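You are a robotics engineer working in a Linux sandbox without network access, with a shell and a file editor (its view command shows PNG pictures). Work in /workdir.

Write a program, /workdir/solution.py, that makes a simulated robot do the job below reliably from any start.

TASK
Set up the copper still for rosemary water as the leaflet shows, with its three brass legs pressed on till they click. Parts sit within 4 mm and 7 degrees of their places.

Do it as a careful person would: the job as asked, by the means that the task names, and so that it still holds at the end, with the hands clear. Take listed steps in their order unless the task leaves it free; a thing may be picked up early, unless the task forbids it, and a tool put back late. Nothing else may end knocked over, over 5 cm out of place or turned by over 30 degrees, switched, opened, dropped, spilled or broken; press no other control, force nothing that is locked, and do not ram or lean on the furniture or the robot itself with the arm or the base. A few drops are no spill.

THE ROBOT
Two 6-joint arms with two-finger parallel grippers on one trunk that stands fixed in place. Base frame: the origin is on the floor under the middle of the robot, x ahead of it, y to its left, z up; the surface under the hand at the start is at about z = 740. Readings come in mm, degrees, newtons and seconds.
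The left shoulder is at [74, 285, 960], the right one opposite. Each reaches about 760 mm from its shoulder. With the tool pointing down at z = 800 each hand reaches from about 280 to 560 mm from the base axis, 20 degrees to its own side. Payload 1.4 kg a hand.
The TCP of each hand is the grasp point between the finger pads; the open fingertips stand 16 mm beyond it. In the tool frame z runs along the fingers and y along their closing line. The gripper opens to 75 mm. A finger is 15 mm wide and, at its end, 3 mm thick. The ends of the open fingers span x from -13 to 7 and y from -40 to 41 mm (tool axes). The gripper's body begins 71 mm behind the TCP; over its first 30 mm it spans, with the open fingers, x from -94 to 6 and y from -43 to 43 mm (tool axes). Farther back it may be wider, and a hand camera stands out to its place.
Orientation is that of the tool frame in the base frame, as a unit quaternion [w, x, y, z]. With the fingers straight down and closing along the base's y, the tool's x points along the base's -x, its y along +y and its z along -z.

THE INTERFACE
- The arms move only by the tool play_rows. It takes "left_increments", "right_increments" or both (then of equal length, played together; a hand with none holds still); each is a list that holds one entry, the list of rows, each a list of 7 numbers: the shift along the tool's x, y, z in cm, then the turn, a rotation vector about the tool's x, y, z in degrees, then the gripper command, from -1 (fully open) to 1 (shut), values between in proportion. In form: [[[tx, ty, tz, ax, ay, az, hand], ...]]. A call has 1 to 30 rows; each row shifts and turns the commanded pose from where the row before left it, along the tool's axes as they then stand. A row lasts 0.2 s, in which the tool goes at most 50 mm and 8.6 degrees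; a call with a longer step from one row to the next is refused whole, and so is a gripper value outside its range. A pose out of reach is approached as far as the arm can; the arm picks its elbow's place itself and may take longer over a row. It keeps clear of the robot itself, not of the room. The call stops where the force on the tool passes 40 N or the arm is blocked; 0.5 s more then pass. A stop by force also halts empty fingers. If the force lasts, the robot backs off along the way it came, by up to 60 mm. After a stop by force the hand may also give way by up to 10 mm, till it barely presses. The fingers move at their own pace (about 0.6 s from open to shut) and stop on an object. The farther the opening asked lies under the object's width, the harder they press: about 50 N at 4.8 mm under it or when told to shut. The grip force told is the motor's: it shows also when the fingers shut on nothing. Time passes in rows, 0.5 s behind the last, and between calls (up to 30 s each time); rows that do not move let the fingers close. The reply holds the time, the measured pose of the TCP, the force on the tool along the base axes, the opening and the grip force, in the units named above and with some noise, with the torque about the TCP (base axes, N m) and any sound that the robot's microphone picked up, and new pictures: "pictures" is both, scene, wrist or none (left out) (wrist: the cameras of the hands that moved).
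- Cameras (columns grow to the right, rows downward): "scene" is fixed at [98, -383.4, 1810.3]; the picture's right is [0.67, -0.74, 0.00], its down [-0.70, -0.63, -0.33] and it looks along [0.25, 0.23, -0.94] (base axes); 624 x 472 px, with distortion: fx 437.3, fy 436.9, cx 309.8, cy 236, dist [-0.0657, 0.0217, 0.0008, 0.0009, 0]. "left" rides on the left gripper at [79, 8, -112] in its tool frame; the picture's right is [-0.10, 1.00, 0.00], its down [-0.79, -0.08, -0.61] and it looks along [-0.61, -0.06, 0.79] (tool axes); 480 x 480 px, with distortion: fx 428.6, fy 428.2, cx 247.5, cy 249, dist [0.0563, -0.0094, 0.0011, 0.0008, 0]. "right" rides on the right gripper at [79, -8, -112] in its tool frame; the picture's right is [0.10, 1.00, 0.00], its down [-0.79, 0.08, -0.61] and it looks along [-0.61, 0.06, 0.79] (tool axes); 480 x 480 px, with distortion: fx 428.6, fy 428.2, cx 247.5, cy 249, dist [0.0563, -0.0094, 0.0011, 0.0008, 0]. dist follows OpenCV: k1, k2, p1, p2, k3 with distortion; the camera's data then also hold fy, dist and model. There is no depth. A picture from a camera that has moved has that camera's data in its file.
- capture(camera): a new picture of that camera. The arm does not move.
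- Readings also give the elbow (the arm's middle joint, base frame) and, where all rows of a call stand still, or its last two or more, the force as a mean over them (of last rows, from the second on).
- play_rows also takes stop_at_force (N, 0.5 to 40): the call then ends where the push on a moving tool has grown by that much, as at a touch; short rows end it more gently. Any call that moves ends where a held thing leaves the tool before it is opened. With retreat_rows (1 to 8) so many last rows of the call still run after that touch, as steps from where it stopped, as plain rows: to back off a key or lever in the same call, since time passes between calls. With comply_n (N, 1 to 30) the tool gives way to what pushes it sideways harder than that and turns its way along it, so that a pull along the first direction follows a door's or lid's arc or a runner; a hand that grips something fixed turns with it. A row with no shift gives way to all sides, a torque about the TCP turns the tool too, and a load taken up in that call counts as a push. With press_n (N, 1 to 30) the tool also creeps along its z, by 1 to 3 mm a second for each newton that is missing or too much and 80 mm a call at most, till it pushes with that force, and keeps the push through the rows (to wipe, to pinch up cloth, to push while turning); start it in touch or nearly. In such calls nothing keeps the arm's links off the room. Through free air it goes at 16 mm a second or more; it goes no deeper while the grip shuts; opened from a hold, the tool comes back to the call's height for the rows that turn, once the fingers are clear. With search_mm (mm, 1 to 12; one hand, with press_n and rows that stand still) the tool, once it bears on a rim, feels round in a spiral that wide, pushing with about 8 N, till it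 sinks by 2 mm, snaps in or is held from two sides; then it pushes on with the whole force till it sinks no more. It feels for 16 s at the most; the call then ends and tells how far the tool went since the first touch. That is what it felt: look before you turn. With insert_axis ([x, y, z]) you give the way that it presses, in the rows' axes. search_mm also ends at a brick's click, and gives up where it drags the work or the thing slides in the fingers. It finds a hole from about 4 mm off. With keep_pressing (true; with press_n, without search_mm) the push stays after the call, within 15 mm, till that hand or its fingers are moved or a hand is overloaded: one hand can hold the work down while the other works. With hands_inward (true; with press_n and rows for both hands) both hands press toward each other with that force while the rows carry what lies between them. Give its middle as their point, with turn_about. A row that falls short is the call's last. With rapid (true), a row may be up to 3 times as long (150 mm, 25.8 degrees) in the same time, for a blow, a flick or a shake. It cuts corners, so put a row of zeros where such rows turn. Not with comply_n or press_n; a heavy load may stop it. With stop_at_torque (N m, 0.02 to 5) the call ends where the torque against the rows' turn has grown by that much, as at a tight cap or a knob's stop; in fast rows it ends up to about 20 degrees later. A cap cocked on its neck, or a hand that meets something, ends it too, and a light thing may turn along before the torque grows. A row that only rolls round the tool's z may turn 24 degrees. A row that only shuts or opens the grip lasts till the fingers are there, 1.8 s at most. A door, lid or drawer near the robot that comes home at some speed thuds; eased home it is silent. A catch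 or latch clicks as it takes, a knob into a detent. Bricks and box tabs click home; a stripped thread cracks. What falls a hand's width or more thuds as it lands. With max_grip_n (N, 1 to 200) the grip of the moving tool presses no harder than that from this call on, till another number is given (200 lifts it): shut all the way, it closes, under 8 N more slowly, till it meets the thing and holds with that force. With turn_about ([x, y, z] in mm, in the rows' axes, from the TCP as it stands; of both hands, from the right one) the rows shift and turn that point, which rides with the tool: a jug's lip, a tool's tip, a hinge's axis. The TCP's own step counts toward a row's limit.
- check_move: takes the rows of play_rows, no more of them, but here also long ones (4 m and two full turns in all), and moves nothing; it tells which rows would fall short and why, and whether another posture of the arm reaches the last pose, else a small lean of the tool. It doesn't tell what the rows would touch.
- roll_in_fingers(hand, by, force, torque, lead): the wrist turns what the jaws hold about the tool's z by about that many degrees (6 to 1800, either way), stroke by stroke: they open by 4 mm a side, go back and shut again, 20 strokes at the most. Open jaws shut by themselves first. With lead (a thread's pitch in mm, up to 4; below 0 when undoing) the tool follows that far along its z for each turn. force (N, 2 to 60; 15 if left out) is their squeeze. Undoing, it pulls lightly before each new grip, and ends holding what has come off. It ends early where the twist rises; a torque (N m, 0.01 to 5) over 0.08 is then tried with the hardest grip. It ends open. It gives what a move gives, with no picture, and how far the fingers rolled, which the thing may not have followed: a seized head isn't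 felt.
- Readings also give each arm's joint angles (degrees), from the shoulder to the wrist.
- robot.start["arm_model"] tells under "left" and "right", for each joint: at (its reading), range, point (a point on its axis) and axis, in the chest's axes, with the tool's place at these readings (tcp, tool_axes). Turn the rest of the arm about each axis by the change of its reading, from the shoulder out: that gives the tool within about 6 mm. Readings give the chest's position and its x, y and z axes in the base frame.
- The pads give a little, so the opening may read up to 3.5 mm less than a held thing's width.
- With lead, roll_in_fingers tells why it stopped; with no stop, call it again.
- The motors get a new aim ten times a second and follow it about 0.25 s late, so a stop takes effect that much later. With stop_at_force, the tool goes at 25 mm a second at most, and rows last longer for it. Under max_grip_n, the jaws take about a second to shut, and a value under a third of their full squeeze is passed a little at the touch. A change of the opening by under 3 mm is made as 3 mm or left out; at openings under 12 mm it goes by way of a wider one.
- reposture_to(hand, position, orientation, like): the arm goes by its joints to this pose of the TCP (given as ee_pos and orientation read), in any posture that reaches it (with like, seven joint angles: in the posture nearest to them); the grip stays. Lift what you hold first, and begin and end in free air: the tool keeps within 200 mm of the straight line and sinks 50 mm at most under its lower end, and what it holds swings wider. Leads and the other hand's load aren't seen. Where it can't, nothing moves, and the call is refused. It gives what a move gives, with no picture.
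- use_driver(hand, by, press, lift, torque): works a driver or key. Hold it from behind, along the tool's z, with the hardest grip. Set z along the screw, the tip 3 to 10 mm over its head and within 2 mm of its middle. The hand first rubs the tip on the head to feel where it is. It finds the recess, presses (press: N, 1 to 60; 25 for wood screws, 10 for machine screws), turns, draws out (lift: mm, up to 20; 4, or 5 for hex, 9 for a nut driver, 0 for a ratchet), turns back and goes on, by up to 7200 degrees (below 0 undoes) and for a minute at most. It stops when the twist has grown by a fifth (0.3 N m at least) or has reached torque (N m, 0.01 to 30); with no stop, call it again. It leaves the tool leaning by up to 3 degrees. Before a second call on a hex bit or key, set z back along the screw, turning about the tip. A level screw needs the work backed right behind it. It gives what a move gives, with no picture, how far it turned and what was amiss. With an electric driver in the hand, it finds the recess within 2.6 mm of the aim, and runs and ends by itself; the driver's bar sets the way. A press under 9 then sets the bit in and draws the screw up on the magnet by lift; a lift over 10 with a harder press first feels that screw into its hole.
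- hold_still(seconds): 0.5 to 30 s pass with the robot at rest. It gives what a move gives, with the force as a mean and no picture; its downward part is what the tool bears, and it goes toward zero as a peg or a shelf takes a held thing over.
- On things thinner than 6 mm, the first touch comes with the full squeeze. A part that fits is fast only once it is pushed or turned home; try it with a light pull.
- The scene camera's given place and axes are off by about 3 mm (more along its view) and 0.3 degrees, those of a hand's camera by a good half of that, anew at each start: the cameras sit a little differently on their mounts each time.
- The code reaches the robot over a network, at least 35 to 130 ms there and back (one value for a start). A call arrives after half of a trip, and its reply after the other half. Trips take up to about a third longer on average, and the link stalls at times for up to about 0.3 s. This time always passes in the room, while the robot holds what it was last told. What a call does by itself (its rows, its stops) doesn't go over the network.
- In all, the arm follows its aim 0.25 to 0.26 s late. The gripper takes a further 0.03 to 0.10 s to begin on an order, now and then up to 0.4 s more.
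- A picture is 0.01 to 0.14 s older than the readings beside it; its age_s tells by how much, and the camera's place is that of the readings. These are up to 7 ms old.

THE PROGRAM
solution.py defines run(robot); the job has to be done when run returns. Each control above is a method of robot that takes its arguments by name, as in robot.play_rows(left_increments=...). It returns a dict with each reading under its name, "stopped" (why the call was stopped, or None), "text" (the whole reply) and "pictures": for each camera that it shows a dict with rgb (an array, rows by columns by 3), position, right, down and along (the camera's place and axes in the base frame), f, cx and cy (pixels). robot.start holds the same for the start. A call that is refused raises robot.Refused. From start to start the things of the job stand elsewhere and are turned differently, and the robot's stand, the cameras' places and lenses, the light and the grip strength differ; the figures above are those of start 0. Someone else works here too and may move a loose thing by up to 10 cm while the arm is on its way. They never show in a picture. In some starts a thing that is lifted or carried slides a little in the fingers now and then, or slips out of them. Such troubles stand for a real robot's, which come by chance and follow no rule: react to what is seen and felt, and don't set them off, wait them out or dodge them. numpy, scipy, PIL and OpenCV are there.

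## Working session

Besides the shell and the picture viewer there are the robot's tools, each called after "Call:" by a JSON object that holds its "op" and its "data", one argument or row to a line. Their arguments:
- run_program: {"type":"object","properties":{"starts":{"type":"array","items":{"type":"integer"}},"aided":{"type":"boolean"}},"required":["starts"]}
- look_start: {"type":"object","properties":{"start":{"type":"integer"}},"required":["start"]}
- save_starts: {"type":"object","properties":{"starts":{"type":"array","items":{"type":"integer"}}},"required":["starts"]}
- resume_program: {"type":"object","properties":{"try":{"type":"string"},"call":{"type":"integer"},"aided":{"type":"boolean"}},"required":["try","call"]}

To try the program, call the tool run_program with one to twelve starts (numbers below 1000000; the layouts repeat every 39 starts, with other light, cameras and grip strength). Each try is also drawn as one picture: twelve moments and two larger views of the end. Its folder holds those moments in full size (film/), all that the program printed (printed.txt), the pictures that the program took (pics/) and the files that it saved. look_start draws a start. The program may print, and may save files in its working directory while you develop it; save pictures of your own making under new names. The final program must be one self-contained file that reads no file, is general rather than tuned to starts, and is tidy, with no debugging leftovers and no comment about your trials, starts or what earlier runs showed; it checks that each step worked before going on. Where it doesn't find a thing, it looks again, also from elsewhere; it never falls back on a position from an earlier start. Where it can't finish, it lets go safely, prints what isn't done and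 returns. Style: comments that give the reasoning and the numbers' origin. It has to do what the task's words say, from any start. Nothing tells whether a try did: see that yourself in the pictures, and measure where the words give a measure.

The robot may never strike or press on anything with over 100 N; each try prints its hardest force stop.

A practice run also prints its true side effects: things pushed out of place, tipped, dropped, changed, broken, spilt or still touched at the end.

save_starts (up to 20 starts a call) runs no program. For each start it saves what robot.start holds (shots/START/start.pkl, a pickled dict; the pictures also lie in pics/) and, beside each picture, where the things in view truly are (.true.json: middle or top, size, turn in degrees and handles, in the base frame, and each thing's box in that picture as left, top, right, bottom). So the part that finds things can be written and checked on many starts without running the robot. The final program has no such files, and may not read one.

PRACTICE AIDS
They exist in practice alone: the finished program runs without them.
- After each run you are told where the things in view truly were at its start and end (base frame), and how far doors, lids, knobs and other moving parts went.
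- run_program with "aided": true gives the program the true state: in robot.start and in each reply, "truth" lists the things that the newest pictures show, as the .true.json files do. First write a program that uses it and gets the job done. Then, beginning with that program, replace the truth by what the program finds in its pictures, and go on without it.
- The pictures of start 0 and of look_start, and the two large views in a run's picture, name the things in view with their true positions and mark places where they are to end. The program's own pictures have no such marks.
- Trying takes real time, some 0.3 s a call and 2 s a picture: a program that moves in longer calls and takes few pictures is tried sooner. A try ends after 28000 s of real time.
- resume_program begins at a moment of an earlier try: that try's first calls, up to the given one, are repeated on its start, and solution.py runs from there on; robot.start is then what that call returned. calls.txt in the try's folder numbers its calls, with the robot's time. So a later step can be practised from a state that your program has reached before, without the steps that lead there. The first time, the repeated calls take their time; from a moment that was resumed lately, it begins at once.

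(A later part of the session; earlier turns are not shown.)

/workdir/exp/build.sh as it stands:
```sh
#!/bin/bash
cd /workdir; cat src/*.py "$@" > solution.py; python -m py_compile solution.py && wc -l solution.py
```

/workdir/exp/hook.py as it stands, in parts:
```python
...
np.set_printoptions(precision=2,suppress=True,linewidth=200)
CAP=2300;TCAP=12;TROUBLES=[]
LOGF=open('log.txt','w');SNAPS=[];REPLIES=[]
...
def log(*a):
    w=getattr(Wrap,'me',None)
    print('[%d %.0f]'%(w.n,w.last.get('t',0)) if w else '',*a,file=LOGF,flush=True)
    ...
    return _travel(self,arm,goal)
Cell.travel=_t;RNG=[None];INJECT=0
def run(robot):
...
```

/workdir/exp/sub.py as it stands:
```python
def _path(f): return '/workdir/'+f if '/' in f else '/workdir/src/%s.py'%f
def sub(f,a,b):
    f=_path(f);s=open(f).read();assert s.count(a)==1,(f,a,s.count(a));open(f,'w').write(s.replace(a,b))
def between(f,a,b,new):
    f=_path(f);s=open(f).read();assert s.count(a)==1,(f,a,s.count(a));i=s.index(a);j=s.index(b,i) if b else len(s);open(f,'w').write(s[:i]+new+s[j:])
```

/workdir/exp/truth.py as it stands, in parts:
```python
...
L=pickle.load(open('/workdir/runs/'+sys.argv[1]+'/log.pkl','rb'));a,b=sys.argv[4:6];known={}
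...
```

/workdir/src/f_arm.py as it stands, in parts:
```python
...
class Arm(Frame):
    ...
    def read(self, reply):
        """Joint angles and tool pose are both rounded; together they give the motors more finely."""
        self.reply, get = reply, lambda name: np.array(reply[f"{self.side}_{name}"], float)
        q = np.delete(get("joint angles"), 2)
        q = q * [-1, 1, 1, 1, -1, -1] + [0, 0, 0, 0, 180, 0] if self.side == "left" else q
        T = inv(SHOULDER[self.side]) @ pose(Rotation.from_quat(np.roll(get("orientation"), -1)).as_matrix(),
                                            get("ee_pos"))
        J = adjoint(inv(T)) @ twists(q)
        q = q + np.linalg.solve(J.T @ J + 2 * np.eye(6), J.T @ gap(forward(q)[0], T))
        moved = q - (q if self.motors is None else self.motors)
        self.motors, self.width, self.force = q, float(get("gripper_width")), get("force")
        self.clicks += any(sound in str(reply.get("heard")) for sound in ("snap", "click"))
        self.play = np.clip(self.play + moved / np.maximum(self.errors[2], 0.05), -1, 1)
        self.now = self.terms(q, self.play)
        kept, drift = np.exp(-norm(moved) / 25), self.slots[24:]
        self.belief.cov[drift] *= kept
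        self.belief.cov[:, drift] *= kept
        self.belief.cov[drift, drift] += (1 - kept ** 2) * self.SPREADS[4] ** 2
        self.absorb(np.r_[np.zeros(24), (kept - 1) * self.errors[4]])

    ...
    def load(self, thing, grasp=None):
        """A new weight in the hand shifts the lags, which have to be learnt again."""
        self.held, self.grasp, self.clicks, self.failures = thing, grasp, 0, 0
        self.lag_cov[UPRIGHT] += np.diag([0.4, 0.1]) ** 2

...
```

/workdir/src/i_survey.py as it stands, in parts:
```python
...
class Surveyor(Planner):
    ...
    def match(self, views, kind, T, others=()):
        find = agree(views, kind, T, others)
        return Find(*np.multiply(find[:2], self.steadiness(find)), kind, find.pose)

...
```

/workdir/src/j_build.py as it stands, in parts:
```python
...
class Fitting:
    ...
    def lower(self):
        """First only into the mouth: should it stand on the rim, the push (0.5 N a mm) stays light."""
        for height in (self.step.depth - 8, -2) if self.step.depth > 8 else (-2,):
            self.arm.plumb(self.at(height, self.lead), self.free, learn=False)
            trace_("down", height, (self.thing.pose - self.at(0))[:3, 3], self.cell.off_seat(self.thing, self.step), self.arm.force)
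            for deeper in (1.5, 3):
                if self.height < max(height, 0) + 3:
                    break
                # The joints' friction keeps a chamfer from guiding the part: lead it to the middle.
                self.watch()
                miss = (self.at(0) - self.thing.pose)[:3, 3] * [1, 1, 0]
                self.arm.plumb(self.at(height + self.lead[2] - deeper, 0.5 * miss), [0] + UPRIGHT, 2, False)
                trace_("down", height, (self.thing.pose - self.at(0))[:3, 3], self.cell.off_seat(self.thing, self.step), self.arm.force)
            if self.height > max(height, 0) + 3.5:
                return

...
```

```bash
cd /workdir; cat > /tmp/e.py <<'EOF'
exec(open('/workdir/exp/sub.py').read())
sub('f_arm','''self.motors, self.width, self.force = q, float(get("gripper_width")), get("force")''','''self.motors, self.width = q, float(get("gripper_width"))''')
s=open('/workdir/src/j_build.py').read().replace(', self.arm.force)',', tuple(self.arm.reply[self.arm.side + "_force"]))');open('/workdir/src/j_build.py','w').write(s)
EOF
python /tmp/e.py; grep -n "\.force" src/*.py exp/hook.py; exp/build.sh exp/hook.py
```

```text
2503 solution.py
```

Call:
{"op": "run_program", "data": {
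  "starts": [200,201,202,203,204,205]
}}

```text
start 200: the program ran to its end; ended at 1593 s after 596 calls; force stops 0; side effects: none; picture: runs/031_start200/film.png
truly, at the start (base frame, mm): still plinth middle [460.0, 55.0, 764.0], turned -94.0 degrees; copper boiler middle [453.0, 282.0, 783.0], turned -90.0 degrees; red seal middle [323.0, 295.0, 753.0], turned 35.0 degrees; copper column middle [530.0, 456.0, 775.0], turned -116.0 degrees; herb basket middle [246.0, 292.0, 780.0], turned -90.0 degrees; red seal middle [259.0, 450.0, 753.0], turned -150.0 degrees; copper dome middle [395.0, 478.0, 775.0], turned 71.0 degrees; blue bottle middle [203.0, -52.0, 775.0], turned -142.0 degrees; drip cone middle [330.0, -369.0, 756.0], turned -63.0 degrees; cooler cradle middle [423.0, -182.0, 756.0], turned 167.0 degrees; copper cooler middle [492.0, -323.0, 778.0], turned 89.0 degrees; copper coil middle [316.0, -299.0, 795.0], turned 123.0 degrees; arched pipe middle [253.0, 60.0, 785.0], turned -90.0 degrees; dial thermometer middle [233.0, -302.0, 763.0], turned -2.0 degrees; brass leg middle [333.0, -130.0, 798.0], turned -90.0 degrees; brass leg middle [333.0, -176.0, 798.0], turned -90.0 degrees
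truly, at the end (base frame, mm): still plinth middle [460.0, 55.0, 764.0], turned -94.0 degrees; copper boiler middle [464.0, 122.0, 803.0], turned -119.0 degrees; red seal middle [323.0, 295.0, 753.0], turned 35.0 degrees; copper column middle [530.0, 456.0, 775.0], turned -116.0 degrees; herb basket middle [246.0, 292.0, 780.0], turned -90.0 degrees; red seal middle [259.0, 450.0, 753.0], turned -150.0 degrees; copper dome middle [395.0, 478.0, 775.0], turned 71.0 degrees; blue bottle middle [155.0, -48.0, 757.0], turned -92.0 degrees; drip cone middle [330.0, -369.0, 756.0], turned -63.0 degrees; cooler cradle middle [423.0, -182.0, 756.0], turned 167.0 degrees; copper cooler middle [492.0, -323.0, 778.0], turned 89.0 degrees; copper coil middle [316.0, -299.0, 795.0], turned 123.0 degrees; arched pipe middle [253.0, 60.0, 785.0], turned -90.0 degrees; dial thermometer middle [233.0, -302.0, 763.0], turned -2.0 degrees; brass leg middle [333.0, -130.0, 798.0], turned -90.0 degrees; brass leg middle [333.0, -176.0, 798.0], turned -90.0 degrees
bottle: the bottle lies otherwise than it seemed
  at 273
bottle: the right arm stopped: stopped in row 4 (right hand): the held thing left the tool; the commanded pose is now the measured one
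  at 289
bottle: no hand can bring the bottle to its place
  at 327
bottle: no hand can bring the bottle to its place
  at 356
bottle: no hand can bring the bottle to its place
  at 386
bottle: no hand can bring the bottle to its place
  at 408
bottle: no hand can bring the bottle to its place
  at 435
bottle: no hand can bring the bottle to its place
  at 456
bottle: no hand can bring the bottle to its place
  at 486
bottle: no hand can bring the bottle to its place
  at 513
bottle: no hand can bring the bottle to its place
  at 540
bottle: no hand can bring the bottle to its place
  at 566
undone: ['bottle', 'lower seal', 'drip cone', 'column', 'herb basket', 'upper seal', 'dome', 'leg 1', 'leg 2', 'leg 3', 'cradle', 'cooler', 'coil', 'pipe', 'thermometer']

start 201: the program ran to its end; ended at 1999 s after 1008 calls; force stops 0; side effects: none; picture: runs/031_start201/film.png
truly, at the start (base frame, mm): still plinth middle [443.0, -90.0, 764.0], turned -90.0 degrees; copper boiler middle [503.0, 132.0, 783.0], turned -90.0 degrees; red seal middle [413.0, 164.0, 753.0], turned 180.0 degrees; copper column middle [644.0, 316.0, 765.0], turned 102.0 degrees; herb basket middle [295.0, 155.0, 780.0], turned -27.0 degrees; red seal middle [352.0, 318.0, 752.0], turned -3.0 degrees; copper dome middle [503.0, 329.0, 775.0], turned -175.0 degrees; blue bottle middle [317.0, -287.0, 775.0], turned 100.0 degrees; drip cone middle [316.0, -383.0, 764.0], turned 2.0 degrees; cooler cradle middle [484.0, -308.0, 756.0], turned 36.0 degrees; copper cooler middle [545.0, -467.0, 778.0], turned 42.0 degrees; copper coil middle [430.0, -480.0, 795.0], turned -137.0 degrees; arched pipe middle [303.0, -90.0, 785.0], turned -90.0 degrees; dial thermometer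 middle [313.0, -450.0, 763.0], turned 11.0 degrees; brass leg middle [383.0, -280.0, 798.0], turned -90.0 degrees; brass leg middle [383.0, -326.0, 798.0], turned -90.0 degrees
truly, at the end (base frame, mm): still plinth middle [443.0, -90.0, 764.0], turned -90.0 degrees; copper boiler middle [443.0, -23.0, 803.0], turned -111.0 degrees; red seal middle [443.0, -23.0, 835.0], turned 170.0 degrees; copper column middle [444.0, -23.0, 860.0], turned 19.0 degrees; red seal middle [444.0, -24.0, 888.0], turned -46.0 degrees; copper dome middle [443.0, -24.0, 913.0], turned 130.0 degrees; blue bottle middle [443.0, -156.0, 795.0], turned 117.0 degrees; cooler cradle middle [448.0, -152.0, 869.0], turned 30.0 degrees; copper cooler middle [443.0, -156.0, 895.0], turned 77.0 degrees; copper coil middle [443.0, -157.0, 898.0], turned -93.0 degrees; arched pipe middle [443.0, -90.0, 967.0], turned -90.0 degrees; dial thermometer middle [443.0, -90.0, 1002.0], turned 87.0 degrees; brass leg middle [482.0, -133.0, 819.0], turned -74.0 degrees; brass leg middle [403.0, -133.0, 819.0], turned -45.0 degrees; still kit board middle [408.0, -90.0, 754.0], turned -90.0 degrees
undone: []

start 202: the program ran to its end; ended at 1972 s after 1054 calls; force stops 0; side effects: none; picture: runs/031_start202/film.png
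truly, at the start (base frame, mm): still plinth middle [493.0, -140.0, 764.0], turned -90.0 degrees; copper boiler middle [553.0, 82.0, 783.0], turned -90.0 degrees; red seal middle [454.0, 120.0, 753.0], turned -94.0 degrees; copper column middle [700.0, 175.0, 765.0], turned -90.0 degrees; herb basket middle [346.0, 92.0, 780.0], turned -90.0 degrees; red seal middle [336.0, 177.0, 753.0], turned -169.0 degrees; copper dome middle [490.0, 352.0, 764.0], turned -109.0 degrees; blue bottle middle [360.0, -358.0, 775.0], turned -146.0 degrees; drip cone middle [332.0, -561.0, 756.0], turned 28.0 degrees; cooler cradle middle [550.0, -372.0, 756.0], turned -90.0 degrees; copper cooler middle [460.0, -550.0, 776.0], turned -52.0 degrees; copper coil middle [356.0, -473.0, 794.0], turned 94.0 degrees; arched pipe middle [353.0, -140.0, 785.0], turned -90.0 degrees; dial thermometer middle [300.0, -414.0, 763.0], turned 0.0 degrees; brass leg middle [433.0, -330.0, 798.0], turned -90.0 degrees; brass leg middle [433.0, -376.0, 798.0], turned -90.0 degrees
truly, at the end (base frame, mm): still plinth middle [493.0, -140.0, 764.0], turned -90.0 degrees; copper boiler middle [493.0, -72.0, 803.0], turned -105.0 degrees; red seal middle [493.0, -72.0, 835.0], turned -109.0 degrees; copper column middle [493.0, -72.0, 860.0], turned -79.0 degrees; red seal middle [494.0, -72.0, 888.0], turned 140.0 degrees; copper dome middle [494.0, -73.0, 913.0], turned -12.0 degrees; blue bottle middle [493.0, -206.0, 795.0], turned -120.0 degrees; cooler cradle middle [493.0, -213.0, 869.0], turned -89.0 degrees; copper cooler middle [492.0, -205.0, 895.0], turned 0.0 degrees; copper coil middle [492.0, -205.0, 898.0], turned 138.0 degrees; arched pipe middle [493.0, -139.0, 967.0], turned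 -91.0 degrees; dial thermometer middle [493.0, -139.0, 1002.0], turned 78.0 degrees; brass leg middle [493.0, -252.0, 819.0], turned -78.0 degrees; brass leg middle [533.0, -183.0, 819.0], turned -62.0 degrees; brass leg middle [453.0, -183.0, 819.0], turned -60.0 degrees; still kit board middle [458.0, -140.0, 754.0], turned -90.0 degrees
herb basket: the herb basket is not where it was
  at 492
undone: []

start 203: the program ran to its end; ended at 1975 s after 1045 calls; force stops 0; side effects: none; picture: runs/031_start203/film.png
truly, at the start (base frame, mm): still plinth middle [493.0, -40.0, 764.0], turned -90.0 degrees; copper boiler middle [566.0, 167.0, 783.0], turned 165.0 degrees; red seal middle [438.0, 185.0, 753.0], turned -90.0 degrees; copper column middle [568.0, 382.0, 775.0], turned 161.0 degrees; herb basket middle [346.0, 192.0, 780.0], turned -90.0 degrees; red seal middle [335.0, 354.0, 753.0], turned -132.0 degrees; copper dome middle [477.0, 345.0, 779.0], turned 173.0 degrees; blue bottle middle [327.0, -235.0, 775.0], turned 159.0 degrees; drip cone middle [409.0, -449.0, 756.0], turned 177.0 degrees; cooler cradle middle [503.0, -239.0, 756.0], turned -4.0 degrees; copper cooler middle [583.0, -410.0, 778.0], turned 104.0 degrees; copper coil middle [476.0, -445.0, 787.0], turned -55.0 degrees; arched pipe middle [353.0, -40.0, 785.0], turned -90.0 degrees; dial thermometer middle [520.0, -323.0, 763.0], turned 106.0 degrees; brass leg middle [433.0, -230.0, 798.0], turned -90.0 degrees; brass leg middle [433.0, -276.0, 798.0], turned -90.0 degrees
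truly, at the end (base frame, mm): still plinth middle [493.0, -40.0, 764.0], turned -90.0 degrees; copper boiler middle [494.0, 28.0, 803.0], turned 151.0 degrees; red seal middle [494.0, 28.0, 835.0], turned -103.0 degrees; copper column middle [495.0, 29.0, 860.0], turned 121.0 degrees; red seal middle [495.0, 28.0, 888.0], turned 157.0 degrees; copper dome middle [495.0, 28.0, 913.0], turned 151.0 degrees; blue bottle middle [493.0, -105.0, 795.0], turned 174.0 degrees; drip cone middle [493.0, -106.0, 827.0], turned -137.0 degrees; cooler cradle middle [499.0, -102.0, 869.0], turned 30.0 degrees; copper cooler middle [492.0, -106.0, 895.0], turned 154.0 degrees; copper coil middle [493.0, -105.0, 898.0], turned -7.0 degrees; arched pipe middle [495.0, -38.0, 967.0], turned -91.0 degrees; dial thermometer middle [495.0, -38.0, 1002.0], turned 136.0 degrees; brass leg middle [493.0, -152.0, 819.0], turned -93.0 degrees; brass leg middle [453.0, -83.0, 819.0], turned -60.0 degrees
herb basket: the left arm stopped: stopped in row 9 (left hand): the held thing left the tool; the commanded pose is now the measured one
  at 450
undone: []

start 204: the program ran to its end; ended at 2042 s after 1062 calls; force stops 0; side effects: none; picture: runs/031_start204/film.png
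truly, at the start (base frame, mm): still plinth middle [587.0, -60.0, 764.0], turned -95.0 degrees; copper boiler middle [603.0, 182.0, 783.0], turned -90.0 degrees; red seal middle [493.0, 205.0, 753.0], turned 27.0 degrees; copper column middle [668.0, 443.0, 765.0], turned -12.0 degrees; herb basket middle [384.0, 208.0, 780.0], turned -18.0 degrees; red seal middle [368.0, 375.0, 751.0], turned -34.0 degrees; copper dome middle [516.0, 377.0, 775.0], turned -76.0 degrees; blue bottle middle [354.0, -157.0, 775.0], turned 86.0 degrees; drip cone middle [548.0, -450.0, 756.0], turned 173.0 degrees; cooler cradle middle [574.0, -284.0, 756.0], turned -25.0 degrees; copper cooler middle [409.0, -468.0, 774.0], turned -165.0 degrees; copper coil middle [632.0, -450.0, 787.0], turned 146.0 degrees; arched pipe middle [403.0, -40.0, 785.0], turned -90.0 degrees; dial thermometer middle [458.0, -375.0, 763.0], turned -21.0 degrees; brass leg middle [483.0, -230.0, 798.0], turned -90.0 degrees; brass leg middle [483.0, -276.0, 798.0], turned -90.0 degrees
truly, at the end (base frame, mm): still plinth middle [587.0, -60.0, 764.0], turned -95.0 degrees; copper boiler middle [594.0, 7.0, 803.0], turned -113.0 degrees; red seal middle [594.0, 7.0, 835.0], turned 4.0 degrees; copper column middle [594.0, 8.0, 860.0], turned -18.0 degrees; red seal middle [595.0, 7.0, 888.0], turned -107.0 degrees; copper dome middle [595.0, 7.0, 913.0], turned -131.0 degrees; blue bottle middle [582.0, -126.0, 795.0], turned 73.0 degrees; cooler cradle middle [589.0, -122.0, 869.0], turned 25.0 degrees; copper cooler middle [583.0, -124.0, 895.0], turned -115.0 degrees; copper coil middle [583.0, -125.0, 898.0], turned 178.0 degrees; arched pipe middle [589.0, -59.0, 967.0], turned -95.0 degrees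; dial thermometer middle [590.0, -59.0, 1002.0], turned 25.0 degrees; brass leg middle [578.0, -172.0, 819.0], turned -89.0 degrees; brass leg middle [623.0, -106.0, 819.0], turned -75.0 degrees; brass leg middle [544.0, -100.0, 819.0], turned -79.0 degrees
upper seal: the seal is not where it was
  at 499
undone: []

start 205: the program ran to its end; ended at 2136 s after 1093 calls; force stops 0; side effects: none; picture: runs/031_start205/film.png
truly, at the start (base frame, mm): still plinth middle [530.0, 50.0, 764.0], turned -74.0 degrees; copper boiler middle [553.0, 282.0, 783.0], turned -90.0 degrees; red seal middle [438.0, 285.0, 753.0], turned -90.0 degrees; copper column middle [600.0, 426.0, 779.0], turned -95.0 degrees; herb basket middle [346.0, 292.0, 780.0], turned -90.0 degrees; red seal middle [356.0, 467.0, 752.0], turned -149.0 degrees; copper dome middle [485.0, 529.0, 764.0], turned -150.0 degrees; blue bottle middle [347.0, -149.0, 775.0], turned -52.0 degrees; drip cone middle [303.0, -296.0, 764.0], turned -170.0 degrees; cooler cradle middle [517.0, -179.0, 756.0], turned 170.0 degrees; copper cooler middle [581.0, -289.0, 778.0], turned -96.0 degrees; copper coil middle [470.0, -321.0, 795.0], turned -54.0 degrees; arched pipe middle [353.0, 60.0, 785.0], turned -90.0 degrees; dial thermometer middle [611.0, -371.0, 755.0], turned 76.0 degrees; brass leg middle [433.0, -130.0, 798.0], turned -90.0 degrees; brass leg middle [433.0, -176.0, 798.0], turned -90.0 degrees
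truly, at the end (base frame, mm): still plinth middle [530.0, 50.0, 764.0], turned -74.0 degrees; copper boiler middle [510.0, 115.0, 803.0], turned -112.0 degrees; red seal middle [510.0, 115.0, 835.0], turned -99.0 degrees; copper column middle [510.0, 115.0, 860.0], turned -126.0 degrees; red seal middle [510.0, 115.0, 888.0], turned 155.0 degrees; copper dome middle [510.0, 114.0, 913.0], turned 12.0 degrees; cooler cradle middle [541.0, -11.0, 869.0], turned 166.0 degrees; copper cooler middle [548.0, -12.0, 895.0], turned -70.0 degrees; copper coil middle [549.0, -12.0, 898.0], turned -22.0 degrees; arched pipe middle [529.0, 51.0, 967.0], turned -73.0 degrees; dial thermometer middle [529.0, 52.0, 1002.0], turned 119.0 degrees; brass leg middle [561.0, -58.0, 819.0], turned -89.0 degrees; brass leg middle [503.0, -2.0, 819.0], turned -75.0 degrees
bottle: the bottle is not where it was
  at 229
undone: []
```

```bash
cd /workdir; cat exp/lg.sh; exp/lg.sh 031_start200 215 420 'plan|TROUB|reach|bottle|finds' 220 | head -120
```

```text
#!/bin/bash
# run from to [regex to keep] 
awk -F'[][ ]' -v a=$2 -v b=$3 '$2>=a && $2<=b' /workdir/runs/$1/log.txt | grep -E "${4:-.}" | sed -E 's/^\[([0-9]+) [0-9]+\]/\1/; s/ +/ /g; s/\[ /[/g; s/ \]/]/g' | cut -c1-${5:-170}
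217 finds leg 0.70/401 [329. -179. 799.] 0; leg 0.70/398 [329. -179. 799.] 0;
217 plan boiler 6.04 left 10 50 0 False [451.23 278.2 781.8]
229 reach [0.77 -0.51 -1.18]
267 plan bottle 7.61 right 10 18 0 False [199.89 -54.88 775.64]
273 see r bottle q 0.71 e 0.72 n 155 chi 7 [4.4 -0.6 -1.6 -1.1 -7.6 0.]
273 TROUBLE the bottle lies otherwise than it seemed
273 plan bottle 9.01 right -10 18 1 False [200.2 -54.91 774.2]
276 see r bottle q 0.68 e 0.68 n 141 chi 1 [0.3 0.3 -0.6 0.2 -0.2 0.]
281 see r bottle q 0.61 e 0.61 n 152 chi 1 [0.4 0.3 0.9 0.1 -0. -0.]
284 see r bottle q 0.53 e 0.54 n 17 chi 0 [0. -0. -0. -0. -0. 0.]
284 reach [-0.55 -0.58 1.25]
287 see r bottle q 0.70 e 0.72 n 91 chi 2 [1.6 0.2 0.9 -0.8 -0.8 -0.]
289 TROUBLE the right arm stopped: stopped in row 4 (right hand): the held thing left the tool; the commanded pose is now the measured one
327 finds bottle 0.63/69 [152. -50. 760.] 89; bottle 0.45/34 [159. -51. 764.] 1;
327 TROUBLE no hand can bring the bottle to its place
350 finds bottle 0.45/35 [160. -62. 756.] 94; bottle 0.43/32 [162. -53. 765.] 6; bottle 0.36/15 [156. -46. 759.] 91; bottle 0.33/12 [155. -50. 755.] 105;
353 finds bottle 0.44/39 [161. -52. 766.] 7; bottle 0.43/31 [155. -45. 758.] 94; bottle 0.39/29 [163. -52. 764.] 12; bottle 0.38/31 [160. -62. 755.] 103; bottle 0.37/20 [158. -50. 757.] 104; bottle 0.35/24 [155. -46. 759
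356 finds bottle 0.55/82 [153. -51. 763.] 90; bottle 0.44/48 [161. -52. 766.] 6; bottle 0.43/56 [162. -53. 766.] 4; bottle 0.42/48 [164. -53. 766.] 12; bottle 0.40/30 [157. -51. 760.] 99; bottle 0.39/38 [158. -62. 756.] 
356 TROUBLE no hand can bring the bottle to its place
380 finds bottle 0.38/22 [159. -62. 756.] 94; bottle 0.36/18 [158. -51. 763.] 16; bottle 0.28/9 [155. -51. 755.] 103;
383 finds bottle 0.45/45 [166. -53. 767.] 12; bottle 0.41/28 [150. -56. 756.] 103; bottle 0.41/36 [158. -61. 753.] 97; bottle 0.40/46 [170. -51. 758.] 99; bottle 0.35/23 [158. -50. 763.] 14; bottle 0.34/16 [156. -50. 754
386 finds bottle 0.55/69 [152. -52. 763.] 90; bottle 0.44/42 [161. -52. 768.] 7; bottle 0.44/47 [165. -53. 767.] 11; bottle 0.44/34 [149. -55. 755.] 107; bottle 0.39/37 [159. -61. 753.] 97; bottle 0.37/23 [157. -52. 764.
386 TROUBLE no hand can bring the bottle to its place
408 finds bottle 0.60/55 [152. -51. 761.] 89; bottle 0.47/36 [157. -62. 757.] 93; bottle 0.43/33 [161. -52. 766.] 5; bottle 0.29/12 [157. -48. 755.] 79;
408 TROUBLE no hand can bring the bottle to its place
```

View /workdir/runs/031_start200/film.png

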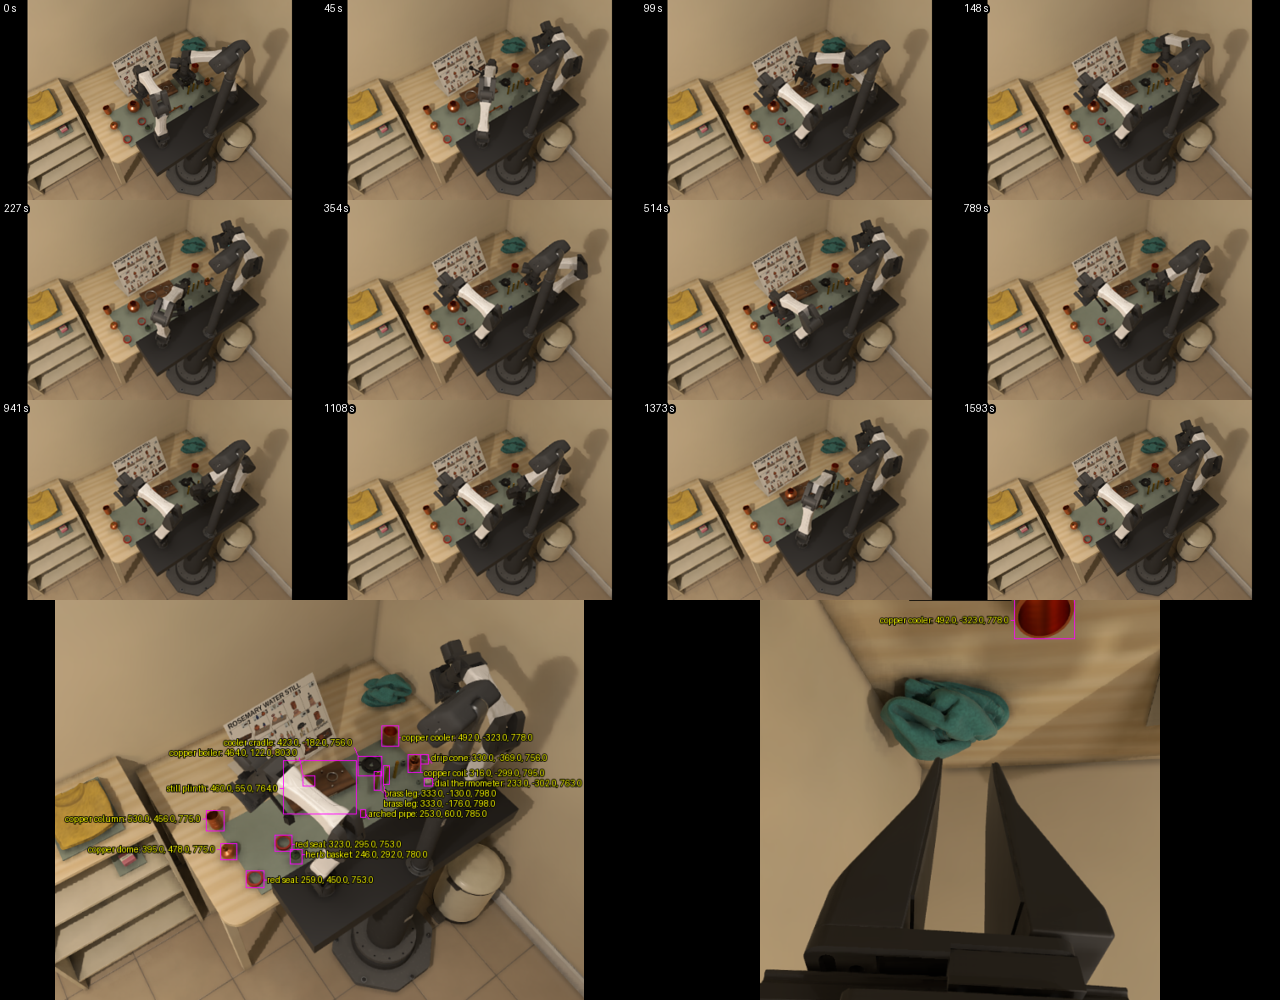

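```bash
cd /workdir; cat > exp/slips.py <<'EOF'
import pickle,glob,sys,numpy as np,re
for d in sorted(sum([glob.glob('/workdir/runs/%s_start*'%r) for r in sys.argv[1:]],[])):
    try: L=pickle.load(open(d+'/log.pkl','rb'))
    except Exception as e: continue
    R=L['replies'];log=open(d+'/log.txt').read().split('\n')
    for i,r in enumerate(R):
        s=r['r'].get('stopped')
        if s and 'left the tool' in s:
            side='left' if '(left' in s else 'right'
            j=i
            while j>0 and not R[j]['args'].get('max_grip_n',200)<200: j-=1
            p0=np.array(R[j]['r'][side+'_ee_pos']);p=np.array(r['r'][side+'_ee_pos'])
            plan=[l for l in log if ' plan ' in l and int(re.match(r'\[(\d+)',l).group(1))<=r['n']]
            nxt=[l for l in log if ' plan ' in l and int(re.match(r'\[(\d+)',l).group(1))>r['n']]
            f=lambda l:re.sub(r' +',' ',l.split('plan ')[1])
            print(d.split('/')[-1],r['n'],'calls',i-j,'dt %.1f'%(r['r']['t']-R[j]['r']['t']),(p-p0).round(),'|',f(plan[-1])[:70],'->',f(nxt[0])[:70] if nxt else None)
EOF
python exp/slips.py 02? 03?
```

```text
024_start39 446 calls 4 dt 11.6 [ -48. -229.  130.] | column 4.42 left 20 50 23 False [451.97 206.04 778.77] -> column 5.8 right 30 50 6 False [412.22 -29.6 797.56]
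024_start40 723 calls 3 dt 6.7 [-23.  69.  76.] | leg 3 4.43 right 20 14 0 False [ 381.01 -324.85 797.91] -> leg 3 4.71 right 0 14 23 False [ 363.46 -265.65 800.83]
024_start51 773 calls 3 dt 7.1 [-20.  20. 114.] | cradle 4.72 right 10 69 16 False [ 464.75 -309.96 756.05] -> cradle 4.84 right 30 69 16 False [ 445.11 -295.81 757.28]
029_start17 497 calls 3 dt 6.9 [ 24. -74.  70.] | column 6.02 left 60 50 17 False [418.99 418.74 772.95] -> column 4.47 left 10 50 1 False [461.45 384.39 779.15]
030_start26 221 calls 3 dt 6.1 [-24. -71.  91.] | boiler 4.47 left 10 50 22 False [505.15 184.06 780.53] -> boiler 4.69 left 30 50 23 False [488.08 142.88 780.44]
030_start26 503 calls 1 dt 2.9 [ 2. -1. 30.] | herb basket 4.6 left 20 12 22 False [268.29 211.48 780.48] -> herb basket 4.73 right 30 12 5 False [267.81 209.33 779.05]
030_start26 846 calls 1 dt 2.6 [ 0.  1. 22.] | cradle 4.79 right 10 69 16 False [ 477.09 -256.68 756.15] -> cradle 5.14 right 30 69 16 False [ 474.48 -257.31 756.25]
030_start28 926 calls 1 dt 2.3 [-0. -2. 22.] | pipe 4.69 right 30 14 20 False [ 353.66 -141.21 784.67] -> pipe 5.35 left 60 14 15 False [ 354.38 -141.06 784.66]
030_start29 947 calls 3 dt 7.4 [95. 60. 94.] | thermometer 9.67 right -40 30 23 False [ 187.5 -462.75 756.38] -> thermometer 15.49 right 140 30 10 True [ 290.48 -500.95 758.06]
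031_start200 288 calls 3 dt 4.7 [13.  9. 48.] | bottle 9.01 right -10 18 1 False [200.2 -54.91 774.2 ] -> None
031_start203 449 calls 3 dt 5.6 [ 39. -26.  68.] | herb basket 6.98 left 30 12 23 False [344.65 197.33 778.55] -> herb basket 6.82 right 40 12 4 False [371.04 181.05 778.43]
```

```bash
cd /workdir; sed -i 's/INJECT=0/INJECT=4/; s/CAP=2300;TCAP=12/CAP=2500;TCAP=14/' exp/hook.py; exp/build.sh exp/hook.py
```

```text
2503 solution.py
```

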